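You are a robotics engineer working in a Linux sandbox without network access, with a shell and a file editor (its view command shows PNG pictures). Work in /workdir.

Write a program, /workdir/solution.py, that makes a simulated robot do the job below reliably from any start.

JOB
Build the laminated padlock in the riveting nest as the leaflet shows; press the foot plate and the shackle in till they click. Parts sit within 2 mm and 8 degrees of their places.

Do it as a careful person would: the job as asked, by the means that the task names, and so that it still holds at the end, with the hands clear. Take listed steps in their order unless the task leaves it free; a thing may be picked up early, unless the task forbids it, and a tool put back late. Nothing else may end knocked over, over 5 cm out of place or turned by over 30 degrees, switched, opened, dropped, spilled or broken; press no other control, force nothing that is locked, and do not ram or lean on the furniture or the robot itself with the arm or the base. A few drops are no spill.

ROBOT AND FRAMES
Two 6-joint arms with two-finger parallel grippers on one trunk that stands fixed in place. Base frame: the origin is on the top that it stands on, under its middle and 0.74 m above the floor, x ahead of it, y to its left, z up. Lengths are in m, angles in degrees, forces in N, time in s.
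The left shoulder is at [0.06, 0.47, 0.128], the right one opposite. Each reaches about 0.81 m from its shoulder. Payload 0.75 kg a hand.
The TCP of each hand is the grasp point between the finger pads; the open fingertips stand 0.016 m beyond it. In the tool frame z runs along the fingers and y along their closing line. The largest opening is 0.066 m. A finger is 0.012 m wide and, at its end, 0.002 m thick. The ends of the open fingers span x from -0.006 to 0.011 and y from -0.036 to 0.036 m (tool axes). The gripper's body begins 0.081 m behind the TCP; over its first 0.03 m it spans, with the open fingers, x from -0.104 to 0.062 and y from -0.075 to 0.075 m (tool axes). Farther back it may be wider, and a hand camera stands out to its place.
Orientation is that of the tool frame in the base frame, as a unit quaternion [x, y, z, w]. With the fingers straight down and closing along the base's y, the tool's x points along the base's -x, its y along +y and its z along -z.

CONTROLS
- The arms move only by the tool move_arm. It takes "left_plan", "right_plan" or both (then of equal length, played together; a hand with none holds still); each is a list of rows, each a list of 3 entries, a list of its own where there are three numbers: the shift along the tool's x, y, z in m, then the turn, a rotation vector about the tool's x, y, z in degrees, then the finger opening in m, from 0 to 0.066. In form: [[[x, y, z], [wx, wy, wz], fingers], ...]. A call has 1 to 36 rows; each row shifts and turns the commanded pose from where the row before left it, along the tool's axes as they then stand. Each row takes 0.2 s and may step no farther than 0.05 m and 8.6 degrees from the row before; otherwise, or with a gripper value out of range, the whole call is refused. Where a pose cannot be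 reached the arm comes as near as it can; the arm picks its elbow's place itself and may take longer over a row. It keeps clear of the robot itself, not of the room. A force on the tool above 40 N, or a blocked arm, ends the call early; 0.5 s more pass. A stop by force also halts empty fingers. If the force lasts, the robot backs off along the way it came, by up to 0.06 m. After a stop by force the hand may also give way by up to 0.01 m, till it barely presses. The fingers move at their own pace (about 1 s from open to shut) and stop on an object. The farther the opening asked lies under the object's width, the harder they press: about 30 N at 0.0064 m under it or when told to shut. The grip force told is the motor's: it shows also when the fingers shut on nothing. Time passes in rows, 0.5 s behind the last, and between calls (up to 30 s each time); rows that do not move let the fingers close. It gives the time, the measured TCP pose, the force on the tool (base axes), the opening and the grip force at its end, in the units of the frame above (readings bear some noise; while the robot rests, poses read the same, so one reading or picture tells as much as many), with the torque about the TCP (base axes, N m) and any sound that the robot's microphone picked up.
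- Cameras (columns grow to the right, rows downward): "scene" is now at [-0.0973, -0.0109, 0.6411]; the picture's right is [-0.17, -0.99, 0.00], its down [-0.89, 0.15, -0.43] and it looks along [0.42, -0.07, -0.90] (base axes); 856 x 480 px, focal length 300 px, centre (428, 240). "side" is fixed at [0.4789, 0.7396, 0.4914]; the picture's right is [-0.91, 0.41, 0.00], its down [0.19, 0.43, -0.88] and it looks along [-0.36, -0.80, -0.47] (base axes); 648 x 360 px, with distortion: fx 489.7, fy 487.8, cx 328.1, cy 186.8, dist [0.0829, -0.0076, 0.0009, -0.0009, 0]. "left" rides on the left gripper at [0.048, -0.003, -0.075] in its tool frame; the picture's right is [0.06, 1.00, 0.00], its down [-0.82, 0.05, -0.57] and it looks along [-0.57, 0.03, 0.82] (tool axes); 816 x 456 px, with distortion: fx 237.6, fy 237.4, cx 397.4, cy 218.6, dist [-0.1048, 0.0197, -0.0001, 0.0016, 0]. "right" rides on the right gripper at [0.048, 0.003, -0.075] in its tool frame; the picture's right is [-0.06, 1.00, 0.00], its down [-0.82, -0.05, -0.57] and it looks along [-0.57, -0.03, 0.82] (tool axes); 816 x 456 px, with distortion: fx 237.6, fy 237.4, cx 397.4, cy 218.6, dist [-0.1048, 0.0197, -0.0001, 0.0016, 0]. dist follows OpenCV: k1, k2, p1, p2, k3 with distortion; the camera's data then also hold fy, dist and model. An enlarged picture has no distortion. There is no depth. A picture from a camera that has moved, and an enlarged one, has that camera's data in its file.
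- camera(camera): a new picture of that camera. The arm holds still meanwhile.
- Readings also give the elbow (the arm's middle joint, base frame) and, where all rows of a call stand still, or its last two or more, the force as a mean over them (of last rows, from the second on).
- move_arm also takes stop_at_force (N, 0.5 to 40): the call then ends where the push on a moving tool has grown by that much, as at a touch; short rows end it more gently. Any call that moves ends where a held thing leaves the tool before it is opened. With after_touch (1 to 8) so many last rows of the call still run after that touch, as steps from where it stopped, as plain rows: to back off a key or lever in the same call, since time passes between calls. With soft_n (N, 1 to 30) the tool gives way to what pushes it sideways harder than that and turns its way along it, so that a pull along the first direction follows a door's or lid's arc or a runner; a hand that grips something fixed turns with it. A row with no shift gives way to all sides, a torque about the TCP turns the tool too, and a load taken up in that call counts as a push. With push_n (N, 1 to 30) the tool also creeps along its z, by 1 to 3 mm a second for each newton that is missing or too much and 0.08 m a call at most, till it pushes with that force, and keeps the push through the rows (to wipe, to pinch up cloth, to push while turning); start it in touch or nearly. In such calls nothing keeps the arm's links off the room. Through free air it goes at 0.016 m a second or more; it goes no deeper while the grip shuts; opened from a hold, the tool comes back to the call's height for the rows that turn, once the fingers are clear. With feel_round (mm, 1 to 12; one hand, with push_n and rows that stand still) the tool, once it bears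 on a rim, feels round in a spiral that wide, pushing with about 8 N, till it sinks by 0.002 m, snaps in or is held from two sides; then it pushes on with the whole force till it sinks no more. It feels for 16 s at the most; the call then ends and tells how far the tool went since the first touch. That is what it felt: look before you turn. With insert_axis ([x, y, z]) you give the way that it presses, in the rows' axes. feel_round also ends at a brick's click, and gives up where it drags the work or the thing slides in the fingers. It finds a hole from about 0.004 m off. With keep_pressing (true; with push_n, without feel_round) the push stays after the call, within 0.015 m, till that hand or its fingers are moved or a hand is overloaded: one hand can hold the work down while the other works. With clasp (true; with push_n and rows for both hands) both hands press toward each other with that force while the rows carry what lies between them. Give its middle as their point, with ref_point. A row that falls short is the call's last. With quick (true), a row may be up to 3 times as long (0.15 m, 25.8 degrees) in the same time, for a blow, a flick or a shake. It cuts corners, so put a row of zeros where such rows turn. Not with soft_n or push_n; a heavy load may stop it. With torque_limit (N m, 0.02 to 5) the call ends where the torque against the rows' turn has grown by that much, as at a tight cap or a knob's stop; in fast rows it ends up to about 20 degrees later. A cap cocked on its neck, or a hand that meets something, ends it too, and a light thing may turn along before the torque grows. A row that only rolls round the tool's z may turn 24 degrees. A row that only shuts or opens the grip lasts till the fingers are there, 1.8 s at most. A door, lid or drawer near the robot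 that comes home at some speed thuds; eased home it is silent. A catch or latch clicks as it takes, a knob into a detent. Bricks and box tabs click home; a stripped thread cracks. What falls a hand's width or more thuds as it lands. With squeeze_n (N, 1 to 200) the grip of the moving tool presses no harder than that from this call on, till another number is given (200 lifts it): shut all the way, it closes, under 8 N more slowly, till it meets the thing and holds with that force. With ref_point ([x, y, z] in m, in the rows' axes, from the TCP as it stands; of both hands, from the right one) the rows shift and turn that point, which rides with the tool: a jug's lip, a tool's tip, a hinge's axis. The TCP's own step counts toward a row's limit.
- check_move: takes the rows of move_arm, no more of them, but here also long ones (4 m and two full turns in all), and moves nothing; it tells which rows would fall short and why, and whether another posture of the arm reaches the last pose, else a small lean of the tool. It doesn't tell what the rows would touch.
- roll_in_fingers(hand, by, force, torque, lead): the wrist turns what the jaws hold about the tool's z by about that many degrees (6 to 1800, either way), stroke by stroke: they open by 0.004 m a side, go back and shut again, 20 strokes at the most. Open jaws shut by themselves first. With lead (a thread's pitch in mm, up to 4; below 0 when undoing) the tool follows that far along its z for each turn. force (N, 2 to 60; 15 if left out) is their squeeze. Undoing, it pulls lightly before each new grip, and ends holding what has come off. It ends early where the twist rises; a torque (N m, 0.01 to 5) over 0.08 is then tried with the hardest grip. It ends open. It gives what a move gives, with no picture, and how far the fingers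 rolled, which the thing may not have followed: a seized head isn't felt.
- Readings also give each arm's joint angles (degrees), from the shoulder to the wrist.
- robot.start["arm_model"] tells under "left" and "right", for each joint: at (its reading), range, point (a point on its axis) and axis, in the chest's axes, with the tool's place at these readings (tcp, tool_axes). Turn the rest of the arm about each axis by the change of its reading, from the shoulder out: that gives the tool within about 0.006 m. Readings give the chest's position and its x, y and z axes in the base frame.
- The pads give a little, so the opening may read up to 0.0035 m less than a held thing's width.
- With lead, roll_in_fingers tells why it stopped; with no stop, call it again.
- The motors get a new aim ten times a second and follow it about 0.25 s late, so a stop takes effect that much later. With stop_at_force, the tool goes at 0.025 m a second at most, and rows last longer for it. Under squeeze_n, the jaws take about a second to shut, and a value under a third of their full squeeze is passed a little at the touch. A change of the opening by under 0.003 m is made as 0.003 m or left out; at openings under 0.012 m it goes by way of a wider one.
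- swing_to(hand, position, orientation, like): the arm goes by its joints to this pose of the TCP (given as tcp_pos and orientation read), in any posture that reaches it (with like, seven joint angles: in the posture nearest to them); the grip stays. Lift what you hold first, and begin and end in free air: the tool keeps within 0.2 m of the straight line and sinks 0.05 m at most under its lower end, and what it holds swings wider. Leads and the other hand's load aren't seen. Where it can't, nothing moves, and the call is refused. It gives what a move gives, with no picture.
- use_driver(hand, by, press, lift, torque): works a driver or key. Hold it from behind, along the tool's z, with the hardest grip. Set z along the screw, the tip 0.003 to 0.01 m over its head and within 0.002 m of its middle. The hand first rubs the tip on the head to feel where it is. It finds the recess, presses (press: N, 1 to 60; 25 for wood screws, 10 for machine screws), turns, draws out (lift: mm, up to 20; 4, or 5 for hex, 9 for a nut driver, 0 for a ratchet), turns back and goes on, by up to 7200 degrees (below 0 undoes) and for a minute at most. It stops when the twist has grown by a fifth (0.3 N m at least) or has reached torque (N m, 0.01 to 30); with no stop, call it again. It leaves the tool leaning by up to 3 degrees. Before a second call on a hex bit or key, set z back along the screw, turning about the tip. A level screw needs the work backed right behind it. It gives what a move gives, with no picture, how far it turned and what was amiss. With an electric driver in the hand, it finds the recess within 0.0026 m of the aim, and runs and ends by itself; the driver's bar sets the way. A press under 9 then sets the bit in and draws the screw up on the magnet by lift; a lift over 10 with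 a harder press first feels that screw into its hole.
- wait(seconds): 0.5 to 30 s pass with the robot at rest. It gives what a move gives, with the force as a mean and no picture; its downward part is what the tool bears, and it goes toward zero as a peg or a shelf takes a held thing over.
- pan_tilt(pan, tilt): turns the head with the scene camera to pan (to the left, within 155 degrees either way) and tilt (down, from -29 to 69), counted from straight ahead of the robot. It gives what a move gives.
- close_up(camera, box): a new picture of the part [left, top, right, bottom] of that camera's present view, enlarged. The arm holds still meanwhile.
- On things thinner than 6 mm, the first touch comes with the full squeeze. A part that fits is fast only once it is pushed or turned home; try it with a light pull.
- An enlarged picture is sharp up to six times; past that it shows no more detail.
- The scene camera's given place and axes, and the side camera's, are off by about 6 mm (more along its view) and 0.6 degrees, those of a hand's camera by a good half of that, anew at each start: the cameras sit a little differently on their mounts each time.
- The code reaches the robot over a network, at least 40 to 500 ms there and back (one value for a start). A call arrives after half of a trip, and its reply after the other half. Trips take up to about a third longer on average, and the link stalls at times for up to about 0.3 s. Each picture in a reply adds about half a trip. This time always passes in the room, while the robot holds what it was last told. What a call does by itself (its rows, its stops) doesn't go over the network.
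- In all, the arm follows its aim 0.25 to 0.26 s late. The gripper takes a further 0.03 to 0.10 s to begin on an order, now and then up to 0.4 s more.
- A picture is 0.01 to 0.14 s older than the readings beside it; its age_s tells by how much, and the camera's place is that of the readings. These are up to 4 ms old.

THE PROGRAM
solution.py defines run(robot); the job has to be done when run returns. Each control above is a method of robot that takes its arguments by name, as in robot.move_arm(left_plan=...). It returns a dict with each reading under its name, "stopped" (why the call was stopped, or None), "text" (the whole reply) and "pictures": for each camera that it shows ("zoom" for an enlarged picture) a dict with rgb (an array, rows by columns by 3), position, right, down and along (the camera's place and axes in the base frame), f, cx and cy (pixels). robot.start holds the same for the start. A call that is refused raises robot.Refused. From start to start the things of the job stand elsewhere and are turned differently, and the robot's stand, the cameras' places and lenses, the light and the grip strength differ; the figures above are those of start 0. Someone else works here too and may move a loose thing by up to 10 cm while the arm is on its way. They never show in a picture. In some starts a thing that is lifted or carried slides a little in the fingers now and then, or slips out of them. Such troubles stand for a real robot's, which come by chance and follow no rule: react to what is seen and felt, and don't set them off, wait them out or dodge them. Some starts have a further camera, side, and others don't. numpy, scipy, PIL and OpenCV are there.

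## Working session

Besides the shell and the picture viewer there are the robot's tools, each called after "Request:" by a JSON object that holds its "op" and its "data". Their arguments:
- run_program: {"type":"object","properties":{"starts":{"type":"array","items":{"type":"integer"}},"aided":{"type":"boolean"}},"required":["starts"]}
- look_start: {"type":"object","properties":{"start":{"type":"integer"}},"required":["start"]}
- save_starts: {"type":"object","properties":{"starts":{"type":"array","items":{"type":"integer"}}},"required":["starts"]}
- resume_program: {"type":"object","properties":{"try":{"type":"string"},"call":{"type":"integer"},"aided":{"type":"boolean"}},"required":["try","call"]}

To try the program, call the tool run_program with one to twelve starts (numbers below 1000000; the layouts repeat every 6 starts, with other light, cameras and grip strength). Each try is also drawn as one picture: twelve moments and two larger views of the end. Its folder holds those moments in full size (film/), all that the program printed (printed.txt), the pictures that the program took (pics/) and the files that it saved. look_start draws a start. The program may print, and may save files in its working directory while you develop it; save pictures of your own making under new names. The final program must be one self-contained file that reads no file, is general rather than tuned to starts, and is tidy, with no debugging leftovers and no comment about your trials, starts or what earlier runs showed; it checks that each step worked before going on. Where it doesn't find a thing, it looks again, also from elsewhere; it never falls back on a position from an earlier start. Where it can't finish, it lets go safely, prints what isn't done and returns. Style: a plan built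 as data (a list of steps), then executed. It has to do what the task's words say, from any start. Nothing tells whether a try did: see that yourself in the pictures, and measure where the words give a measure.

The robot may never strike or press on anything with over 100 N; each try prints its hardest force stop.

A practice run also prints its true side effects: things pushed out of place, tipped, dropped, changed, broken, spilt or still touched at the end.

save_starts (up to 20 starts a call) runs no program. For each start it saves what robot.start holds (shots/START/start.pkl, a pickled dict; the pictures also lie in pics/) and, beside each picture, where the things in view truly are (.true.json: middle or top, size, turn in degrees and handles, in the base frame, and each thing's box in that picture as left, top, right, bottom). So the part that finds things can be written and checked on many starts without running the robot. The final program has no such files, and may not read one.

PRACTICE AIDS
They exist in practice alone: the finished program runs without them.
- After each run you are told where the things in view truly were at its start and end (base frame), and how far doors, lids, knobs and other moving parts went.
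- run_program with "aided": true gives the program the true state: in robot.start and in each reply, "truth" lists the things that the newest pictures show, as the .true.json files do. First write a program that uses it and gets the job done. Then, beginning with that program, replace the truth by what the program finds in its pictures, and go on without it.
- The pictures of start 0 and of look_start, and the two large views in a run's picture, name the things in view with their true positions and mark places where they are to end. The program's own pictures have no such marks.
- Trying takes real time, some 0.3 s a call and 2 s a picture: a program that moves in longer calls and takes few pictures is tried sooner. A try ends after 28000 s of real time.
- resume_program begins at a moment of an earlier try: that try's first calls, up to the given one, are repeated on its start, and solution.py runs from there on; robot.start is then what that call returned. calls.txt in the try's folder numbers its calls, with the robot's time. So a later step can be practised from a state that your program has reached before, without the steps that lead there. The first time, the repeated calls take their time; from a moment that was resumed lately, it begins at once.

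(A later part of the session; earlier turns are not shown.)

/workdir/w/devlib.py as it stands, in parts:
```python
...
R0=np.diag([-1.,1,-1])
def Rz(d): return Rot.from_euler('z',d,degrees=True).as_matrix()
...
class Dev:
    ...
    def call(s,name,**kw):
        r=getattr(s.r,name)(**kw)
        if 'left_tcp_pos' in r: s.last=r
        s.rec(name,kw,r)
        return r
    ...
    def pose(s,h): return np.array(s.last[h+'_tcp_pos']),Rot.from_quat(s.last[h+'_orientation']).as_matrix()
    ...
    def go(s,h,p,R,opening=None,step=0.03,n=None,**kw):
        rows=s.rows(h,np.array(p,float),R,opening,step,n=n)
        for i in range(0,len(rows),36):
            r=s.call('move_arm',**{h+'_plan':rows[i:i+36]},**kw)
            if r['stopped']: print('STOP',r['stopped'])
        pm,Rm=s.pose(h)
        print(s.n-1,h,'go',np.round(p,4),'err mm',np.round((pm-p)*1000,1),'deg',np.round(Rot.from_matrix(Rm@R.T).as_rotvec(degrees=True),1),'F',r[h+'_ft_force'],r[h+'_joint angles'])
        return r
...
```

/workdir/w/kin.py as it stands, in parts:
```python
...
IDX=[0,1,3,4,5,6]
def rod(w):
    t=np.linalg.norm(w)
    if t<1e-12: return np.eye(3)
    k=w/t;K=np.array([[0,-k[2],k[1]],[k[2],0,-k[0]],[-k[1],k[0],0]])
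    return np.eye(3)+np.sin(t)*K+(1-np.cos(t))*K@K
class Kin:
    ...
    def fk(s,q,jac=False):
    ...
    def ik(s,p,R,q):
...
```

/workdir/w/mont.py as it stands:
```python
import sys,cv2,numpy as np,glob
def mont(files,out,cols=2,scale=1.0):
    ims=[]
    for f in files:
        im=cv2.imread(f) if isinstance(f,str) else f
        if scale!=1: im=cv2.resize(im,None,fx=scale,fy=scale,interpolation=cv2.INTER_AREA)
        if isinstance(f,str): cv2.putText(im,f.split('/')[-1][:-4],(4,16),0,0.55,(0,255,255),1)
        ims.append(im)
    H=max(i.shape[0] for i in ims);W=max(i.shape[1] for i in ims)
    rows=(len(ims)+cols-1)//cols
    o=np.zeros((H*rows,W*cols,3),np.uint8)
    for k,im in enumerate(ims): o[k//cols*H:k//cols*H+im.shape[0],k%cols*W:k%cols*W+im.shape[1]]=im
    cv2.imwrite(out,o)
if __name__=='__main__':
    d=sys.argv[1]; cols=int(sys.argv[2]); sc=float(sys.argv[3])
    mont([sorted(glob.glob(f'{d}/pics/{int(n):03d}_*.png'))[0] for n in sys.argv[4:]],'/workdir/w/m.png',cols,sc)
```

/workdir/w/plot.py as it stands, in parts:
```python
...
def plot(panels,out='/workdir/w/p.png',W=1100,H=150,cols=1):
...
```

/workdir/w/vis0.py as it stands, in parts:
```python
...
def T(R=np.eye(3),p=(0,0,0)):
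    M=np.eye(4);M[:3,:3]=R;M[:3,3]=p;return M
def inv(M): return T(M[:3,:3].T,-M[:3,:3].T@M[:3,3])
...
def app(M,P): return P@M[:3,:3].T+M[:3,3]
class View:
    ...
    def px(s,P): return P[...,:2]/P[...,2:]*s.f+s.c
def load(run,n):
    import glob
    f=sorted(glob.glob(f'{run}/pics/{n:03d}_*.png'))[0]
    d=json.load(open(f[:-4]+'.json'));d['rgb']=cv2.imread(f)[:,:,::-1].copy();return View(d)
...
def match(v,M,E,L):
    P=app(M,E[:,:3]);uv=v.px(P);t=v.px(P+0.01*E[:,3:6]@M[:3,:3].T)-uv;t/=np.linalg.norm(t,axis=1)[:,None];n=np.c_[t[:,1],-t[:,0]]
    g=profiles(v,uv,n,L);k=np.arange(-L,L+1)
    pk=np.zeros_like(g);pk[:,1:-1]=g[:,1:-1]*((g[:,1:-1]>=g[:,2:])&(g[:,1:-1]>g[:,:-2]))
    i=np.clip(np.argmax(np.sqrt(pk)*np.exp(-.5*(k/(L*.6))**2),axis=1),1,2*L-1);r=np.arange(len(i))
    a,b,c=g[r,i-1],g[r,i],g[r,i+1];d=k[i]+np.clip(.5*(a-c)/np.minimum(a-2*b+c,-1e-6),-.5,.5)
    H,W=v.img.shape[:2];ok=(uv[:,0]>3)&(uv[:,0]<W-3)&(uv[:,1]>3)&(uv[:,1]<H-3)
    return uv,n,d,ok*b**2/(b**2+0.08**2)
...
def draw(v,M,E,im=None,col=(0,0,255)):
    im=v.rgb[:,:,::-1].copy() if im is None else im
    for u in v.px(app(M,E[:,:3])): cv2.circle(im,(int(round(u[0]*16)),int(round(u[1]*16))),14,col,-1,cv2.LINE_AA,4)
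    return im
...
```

View /workdir/w/m.png

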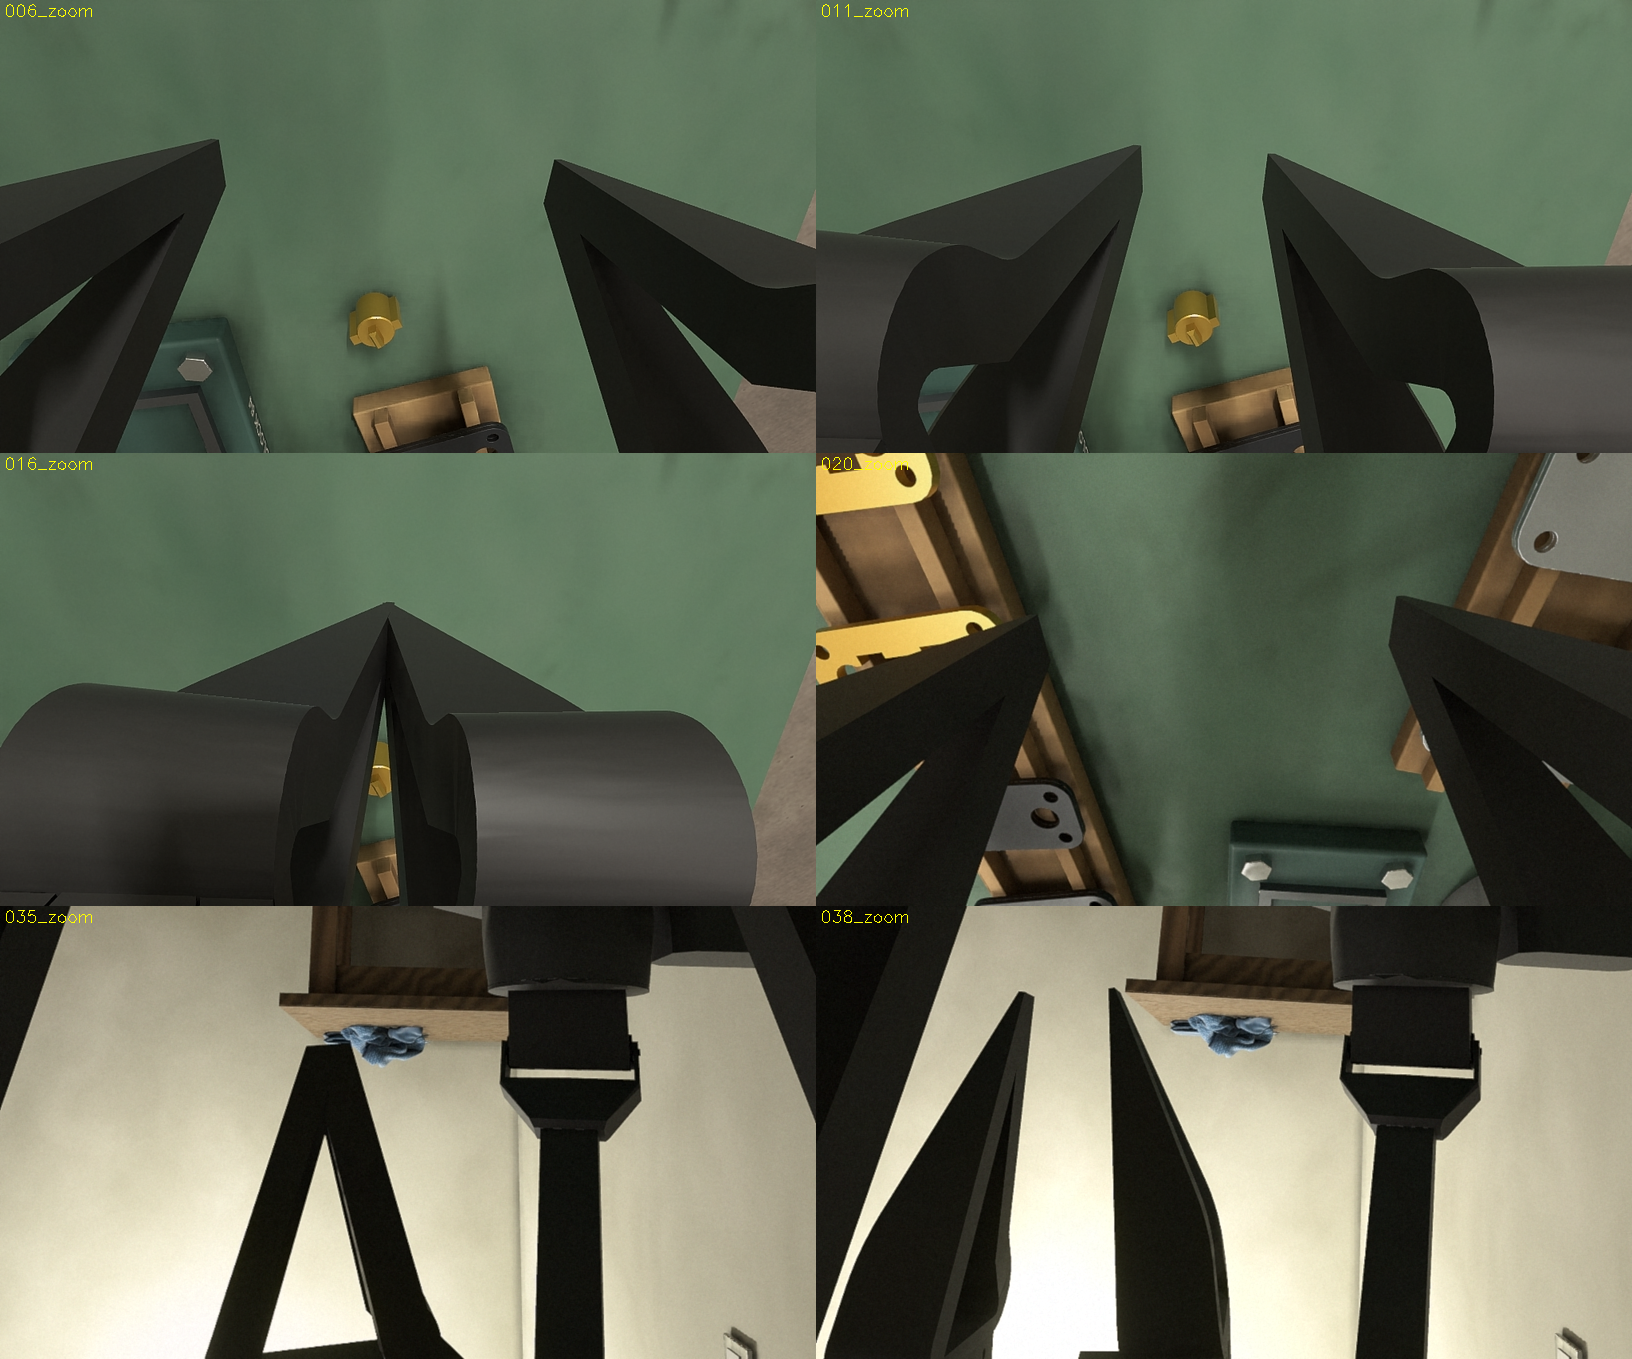

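```bash
cd /workdir; cat > w/a8.py <<'EOF'
import sys,pickle;sys.path.insert(0,'w')
from vis0 import *
from mont import mont
from scipy.optimize import least_squares
np.set_printoptions(precision=3,suppress=True,linewidth=200)
R='runs/010_start0'
st=pickle.load(open('shots/0/start.pkl','rb'))
def nominal(h):
    c=st['pictures'][h];C=T(Rot.from_matrix(np.c_[c['right'],c['down'],c['along']]).as_matrix(),c['position']*1000)
    return inv(T(Rot.from_quat(st[h+'_orientation']).as_matrix(),np.array(st[h+'_tcp_pos'])*1000))@C
def seg(a,b,n):
    a,b=np.array(a),np.array(b);t=np.linspace(0.1,0.9,n)[:,None];return np.c_[a+t*(b-a),np.tile((b-a)/np.linalg.norm(b-a),(n,1))]
def model(g,w):
    wd,e,sx,sy,t,ox,oy,dz=g;E=[]
    for s in(1,-1):
        y=w/2+e
        A=np.array([wd/2,s*y,dz]);B=np.array([-wd/2,s*y,-dz])
        E+=[seg(A,B,12),seg(B,B+30*np.array([-sx,s*sy,-1]),25),seg(A+[0,s*t,0],A+[0,s*t,0]+25*np.array([ox,s*oy,-1]),25),seg(A,A+[0,s*t,0],2)]
    return np.vstack(E)
out=[]
for h,ns,pts in(('left',(6,9,11,13),[(219,140),(226,185),(554,160),(544,203)]),('right',(20,22,24,27),[(1037-816,614-453),(1050-816,660-453),(1396-816,597-453),(1389-816,644-453)])):
    X=nominal(h);print(h,X[:3,3],X[:3,:3].T.ravel())
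    V=[load(R,n) for n in ns];ws=[65.9,44.9,25,12.1]
    v=V[0]
    def f0(x): return (v.px(app(inv(X),x[:3]+np.array([[x[3]/2,-33,0],[-x[3]/2,-33,0],[x[3]/2,33,0],[-x[3]/2,33,0]])))-pts).ravel()
    x=least_squares(f0,[0,0,16,12]).x;print(x)
    p=np.r_[x[:3],0,0,0,x[3],0,0.28,0.06,1.5,0.28,0.45,0]
    for L in(25,20,12,8,5,3,3):
        M=lambda p:inv(X)@T(rod(p[3:6]),p[:3])
        ms=[match(v,M(p),model(p[6:],w),L) for v,w in zip(V,ws)]
        def f(p): return np.concatenate([((v.px(app(M(p),model(p[6:],w)[:,:3]))-uv)*n).sum(1)*k-d*k for v,w,(uv,n,d,k) in zip(V,ws,ms)]+[p[3:6]*100])
        r=least_squares(f,p,loss='cauchy',f_scale=L/4);p=r.x
    print(p[:3],np.degrees(p[3:6]),p[6:],np.median(np.abs(r.fun)))
    out+=[draw(V[i],M(p),model(p[6:],ws[i])) for i in(0,3)]
mont(out,'w/m.png',2)
EOF
python3 w/a8.py
```

```text
left [ 47.627  -2.695 -73.864] [ 0.06   0.998 -0.002 -0.817  0.048 -0.575 -0.574  0.036  0.818]
[ 0.88  -2.864 23.031  9.738]
[ 1.241 -2.899 22.361] [0.243 0.    0.301] [10.018 -0.173  0.363  0.102  1.709  0.198  0.445 -0.08 ] 0.11832591553169132
right [ 48.977   2.736 -74.86 ] [-0.062  0.998 -0.002 -0.817 -0.052 -0.574 -0.573 -0.034  0.819]
[ 4.972 -0.43  15.366  9.677]
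[ 5.135 -0.556 14.938] [-0.588  0.     0.247] [ 9.981 -0.137  0.361  0.099  1.647  0.189  0.457 -0.082] 0.1453032518880867
```

View /workdir/w/m.png

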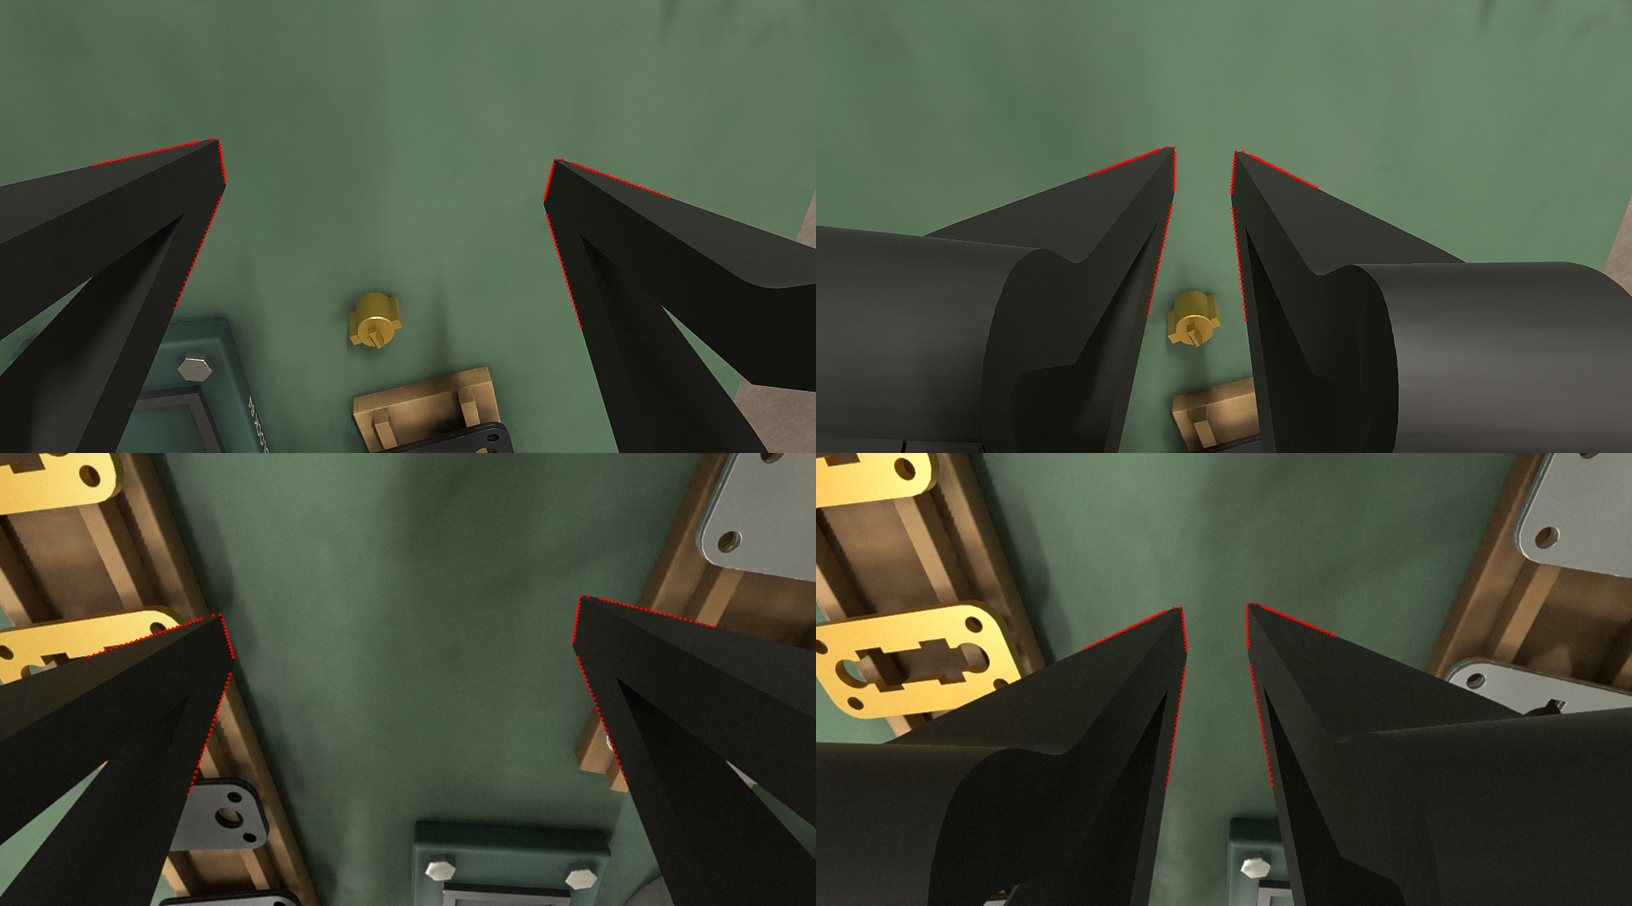

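```bash
cd /workdir
cat > w/e3.py <<'EOF'
def run(robot):
    D=Dev(robot)
    h='right'
    K=Kin(robot.start,h)
    out={}
    try:
        X=np.array([0.108,0.012,0.07])
        D.go('left',[0.3,0.35,0.25],R0)
        D.go(h,[X[0]+0.02,X[1],0.16],Rz(90)@R0)
        D.call('swing_to',hand=h,position=X.tolist(),orientation=Rot.from_matrix(Rz(90)@R0).as_quat().tolist())
        def meas():
            p,R=D.pose(h); return K.ik(p,R,np.radians(D.last[h+'_joint angles'])[IDX])
        q0=K.ik(X,Rz(90)@R0,meas()); cur=[K.fk(q0)]
        def send(q,kick,tag):
            rows=[]
            p1,Rq=K.fk(q)
            for k in kick:
                p0,Ra=cur[0];Rb=Rq@Rz(k);cur[0]=p1,Rb
                rows.append([(Ra.T@(p1-p0)).tolist(),Rot.from_matrix(Ra.T@Rb).as_rotvec(degrees=True).tolist(),0.066])
            D.call('move_arm',right_plan=rows)
            out.setdefault(tag,[]).append((np.degrees(q-q0),np.degrees(meas()-q0),D.pose(h)[0]*1000,D.last['clock']))
        for kick in([1,0],[3,0]):
          for j,st in((0,0.04),(2,0.09),(3,0.07),(4,0.06)):
            q=q0.copy();q[1]-=np.radians(0.7)
            for sg,n in((1,14),(-1,22),(1,8)):
                for i in range(n):
                    q[j]+=np.radians(sg*st);send(q,kick,kick[0])
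    finally:
        pickle.dump(out,open('out.pkl','wb'))
EOF
cat w/kin.py w/devlib.py w/e3.py > solution.py
cat > w/a6.py <<'EOF'
import sys,glob,pickle;sys.path.insert(0,'w')
import numpy as np
from plot import plot
P=[]
o=pickle.load(open(sorted(glob.glob('runs/*/out.pkl'))[-1],'rb'))
for j in range(6):
    for k,d in o.items(): P.append((f'j{j} {k}',[[x[0][j] for x in d],[x[1][j] for x in d]]))
plot(P,W=1600//len(o),H=140,cols=len(o))
EOF
```

```text
(no output)
```

Request:
{"op": "run_program", "data": {"starts": [0]}}

```text
start 0: the program ran to its end; ended at 426 s after 355 calls; force stops 0; side effects: none; picture: runs/011_start0/film.png
truly, at the start (base frame, m): padlock bumper middle [0.198, 0.227, 0.006], turned 78.0 degrees; bore plate middle [0.025, -0.305, 0.02], turned 175.0 degrees; bore plate middle [0.034, -0.244, 0.02], turned 170.0 degrees; bore plate middle [0.043, -0.182, 0.02], turned 173.0 degrees; bore plate middle [0.052, -0.121, 0.02], turned 169.0 degrees; latch plate middle [0.26, -0.254, 0.02], turned -167.0 degrees; latch plate middle [0.25, -0.193, 0.02], turned -172.0 degrees; latch plate middle [0.24, -0.132, 0.02], turned -169.0 degrees; shackle plate middle [0.229, -0.071, 0.02], turned -173.0 degrees; shackle plate middle [0.219, -0.01, 0.02], turned -167.0 degrees; padlock core middle [0.198, 0.064, 0.011], turned 108.0 degrees; padlock cam middle [0.106, 0.221, 0.006], turned 103.0 degrees; locking dog middle [0.159, 0.305, 0.006], turned 73.0 degrees; locking dog middle [0.028, 0.297, 0.006], turned 61.0 degrees; riveted foot plate middle [0.304, 0.237, 0.022], turned 111.0 degrees; padlock shackle middle [0.025, 0.144, 0.043], turned 77.0 degrees
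truly, at the end (base frame, m): padlock bumper middle [0.198, 0.227, 0.006], turned 78.0 degrees; bore plate middle [0.025, -0.305, 0.02], turned 175.0 degrees; bore plate middle [0.034, -0.244, 0.02], turned 170.0 degrees; bore plate middle [0.043, -0.182, 0.02], turned 173.0 degrees; bore plate middle [0.052, -0.121, 0.02], turned 169.0 degrees; latch plate middle [0.26, -0.254, 0.02], turned -167.0 degrees; latch plate middle [0.25, -0.193, 0.02], turned -172.0 degrees; latch plate middle [0.24, -0.132, 0.02], turned -169.0 degrees; shackle plate middle [0.229, -0.071, 0.02], turned -173.0 degrees; shackle plate middle [0.219, -0.01, 0.02], turned -167.0 degrees; padlock core middle [0.198, 0.064, 0.011], turned 108.0 degrees; padlock cam middle [0.106, 0.221, 0.006], turned 103.0 degrees; locking dog middle [0.159, 0.305, 0.006], turned 73.0 degrees; locking dog middle [0.028, 0.297, 0.006], turned 61.0 degrees; riveted foot plate middle [0.304, 0.237, 0.022], turned 111.0 degrees; padlock shackle middle [0.025, 0.144, 0.043], turned 77.0 degrees
1 left go [0.3  0.35 0.25] err mm [ 2.8 -1.1  0.8] deg [-0.1 -0.2  0. ] F [7.0, -3.8, 2.7] [26.4, -16.7, 0.0, 103.2, 0.1, 93.3, 26.4]
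2 right go [0.128 0.012 0.16 ] err mm [ 0.1 -4.1 -2.5] deg [-0.1 -0.7 -0.2] F [-1.1, -12.7, -3.4] [82.2, 25.6, 0.0, 67.4, -0.7, 87.1, -7.6]
```

```bash
cd /workdir; python3 w/a6.py
```

```text
(no output)
```

View /workdir/w/p.png

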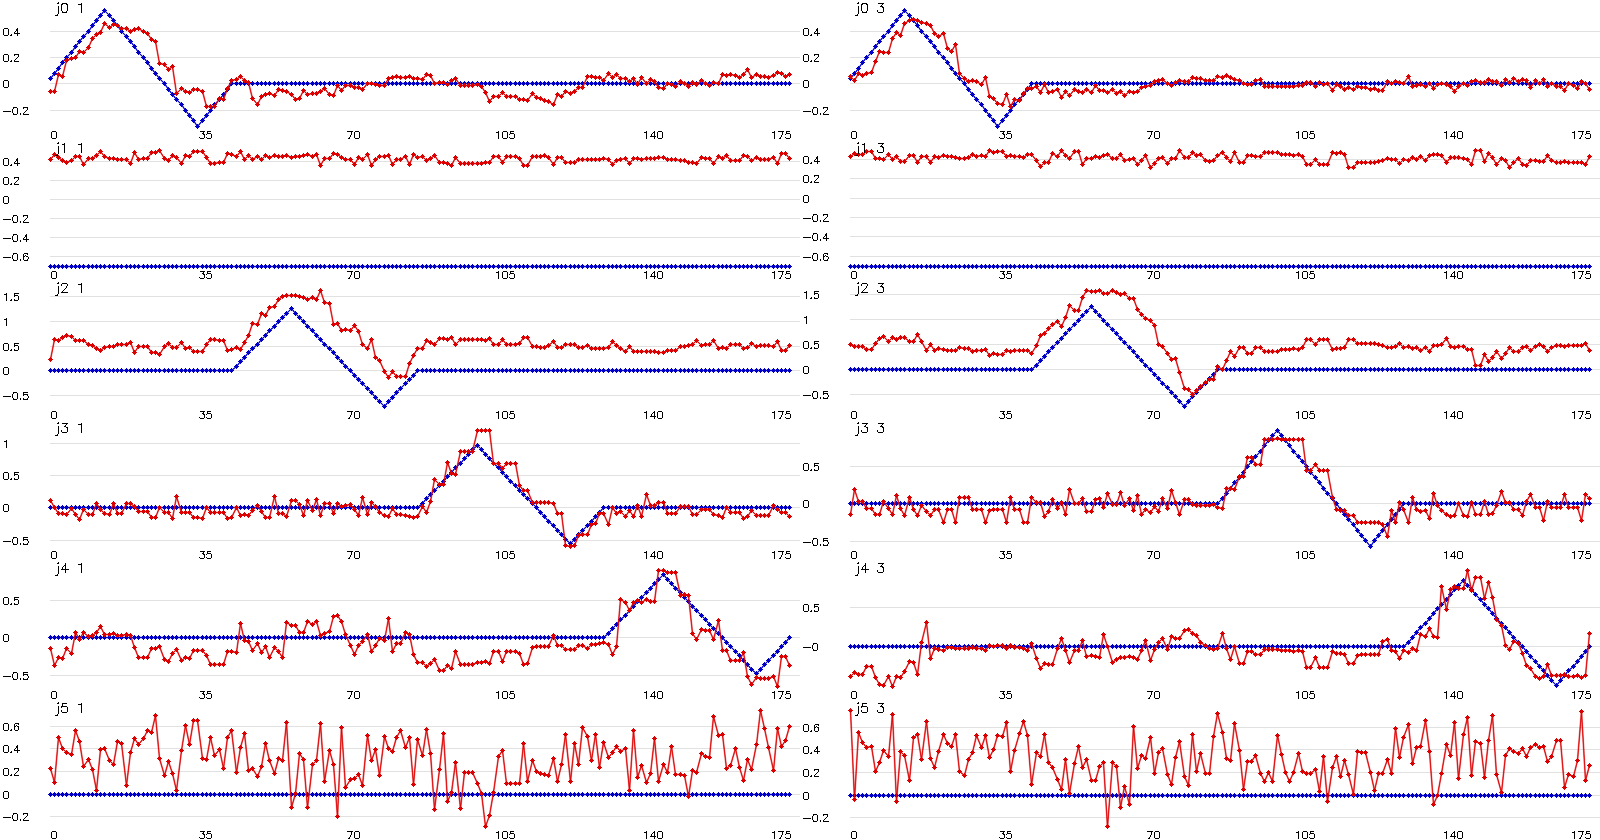

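```bash
cd /workdir && ls w runs shots && cat w/kin.py w/devlib.py
```

```text
runs:
002_start3
003_start0
004_start0
005_start0
005_start6
006_start0
007_start0
008_start1
009_start1
010_start0
011_start0

shots:
0
1
10
11
12
13
14
15
16
17
2
3
4
5
6
7
8
9

w:
a.png
a1.py
a2.py
a3.py
a4.py
a5.py
a6.py
a7.py
a8.py
b.png
devlib.py
e1.py
e2.py
e3.py
e4.py
e5.py
e6.py
kin.py
m.png
mont.py
p.png
plot.py
sc.png
vis0.py
import numpy as np
from scipy.spatial.transform import Rotation as Rot
IDX=[0,1,3,4,5,6]
def rod(w):
    t=np.linalg.norm(w)
    if t<1e-12: return np.eye(3)
    k=w/t;K=np.array([[0,-k[2],k[1]],[k[2],0,-k[0]],[-k[1],k[0],0]])
    return np.eye(3)+np.sin(t)*K+(1-np.cos(t))*K@K
class Kin:
    def __init__(s,start,h):
        m=start['arm_model'][h]; c=np.array(start['chest position'])
        s.q0=np.radians(m['at'])[IDX]; s.pt=np.array(m['point'])[IDX]+[0,0,0.128]
        s.ax=np.array(m['axis'])[IDX]; s.ax/=np.linalg.norm(s.ax,axis=1)[:,None]
        s.p=np.array(m['tcp'])+[0,0,0.128]; s.R=Rot.from_matrix(np.array(m['tool_axes']).T).as_matrix()
    def fk(s,q,jac=False):
        R=np.eye(3);t=np.zeros(3);A=[];P=[]
        for i in range(6):
            A.append(R@s.ax[i]);P.append(R@s.pt[i]+t)
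            Ri=rod(s.ax[i]*(q[i]-s.q0[i]))
            t=t+R@(s.pt[i]-Ri@s.pt[i]);R=R@Ri
        p=R@s.p+t
        if not jac: return p,R@s.R
        A=np.array(A);P=np.array(P)
        return p,R@s.R,np.r_[np.cross(A,p-P).T,A.T]
    def ik(s,p,R,q):
        q=np.array(q,float)
        for i in range(30):
            pp,RR,J=s.fk(q,True)
            e=np.r_[p-pp,Rot.from_matrix(R@RR.T).as_rotvec()]
            d=np.linalg.solve(J.T@J+1e-8*np.eye(6),J.T@e)
            q+=d*min(1,0.5/max(1e-9,np.abs(d).max()))
            if np.abs(d).max()<1e-8: break
        return q
import numpy as np, pickle, cv2
from scipy.spatial.transform import Rotation as Rot
R0=np.diag([-1.,1,-1])
def Rz(d): return Rot.from_euler('z',d,degrees=True).as_matrix()
def Ry(d): return Rot.from_euler('y',d,degrees=True).as_matrix()
def Rx(d): return Rot.from_euler('x',d,degrees=True).as_matrix()
class Dev:
    def __init__(s,robot):
        s.r=robot; s.last=robot.start; s.log=[]; s.n=0
        s.open={h:robot.start[h+'_opening'] for h in('left','right')}
        s.rec('start',{},robot.start)
    def rec(s,name,kw,r):
        d={k:v for k,v in r.items() if k!='pictures'}
        d['pics']={c:{a:b for a,b in p.items() if a!='rgb'} for c,p in r['pictures'].items()}
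        s.log.append(dict(n=s.n,name=name,kw=kw,r=d,last={k:v for k,v in s.last.items() if k not in('pictures','text','truth')})); s.n+=1
    def call(s,name,**kw):
        r=getattr(s.r,name)(**kw)
        if 'left_tcp_pos' in r: s.last=r
        s.rec(name,kw,r)
        return r
    def save(s): pickle.dump(s.log,open('log.pkl','wb'))
    def pose(s,h): return np.array(s.last[h+'_tcp_pos']),Rot.from_quat(s.last[h+'_orientation']).as_matrix()
    def rows(s,h,p,R,opening=None,step=0.03,ang=8,n=None):
        p0,Rc=s.pose(h)
        if opening is not None: s.open[h]=opening
        w=Rot.from_matrix(Rc.T@R).as_rotvec(degrees=True)
        n=n or int(max(1,np.ceil(np.linalg.norm(p-p0)/step),np.ceil(np.linalg.norm(w)/ang)))
        out=[]
        for i in range(n):
            out.append([(Rc.T@(p-p0)/n).tolist(),(w/n).tolist(),min(0.066,s.open[h])])
            Rc=Rc@Rot.from_rotvec(w/n,degrees=True).as_matrix()
        return out
    def go(s,h,p,R,opening=None,step=0.03,n=None,**kw):
        rows=s.rows(h,np.array(p,float),R,opening,step,n=n)
        for i in range(0,len(rows),36):
            r=s.call('move_arm',**{h+'_plan':rows[i:i+36]},**kw)
            if r['stopped']: print('STOP',r['stopped'])
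        pm,Rm=s.pose(h)
        print(s.n-1,h,'go',np.round(p,4),'err mm',np.round((pm-p)*1000,1),'deg',np.round(Rot.from_matrix(Rm@R.T).as_rotvec(degrees=True),1),'F',r[h+'_ft_force'],r[h+'_joint angles'])
        return r
    def campose(s,h):
        p,R=s.pose(h); sg=1 if h=='right' else -1
        c=s.r.start['pictures'][h]
        ps=np.array(s.r.start[h+'_tcp_pos']);Rs=Rot.from_quat(s.r.start[h+'_orientation']).as_matrix()
        Rc=Rs.T@np.c_[c['right'],c['down'],c['along']]; pc=Rs.T@(c['position']-ps)
        return p+R@pc,R@Rc,c
    def zoom(s,h,X,half):
        pc,Rc,c=s.campose(h)
        d=Rc.T@(np.array(X)-pc)
        K=np.array([[c['f'],0,c['cx']],[0,c['fy'],c['cy']],[0,0,1]])
        u,v=cv2.projectPoints(d[None],np.zeros(3),np.zeros(3),K,c['dist'])[0][0,0]
        hw=half*c['f']/d[2]
        r=s.call('close_up',camera=h,box=[u-hw*1.79,v-hw,u+hw*1.79,v+hw])
        pass
        return r
```

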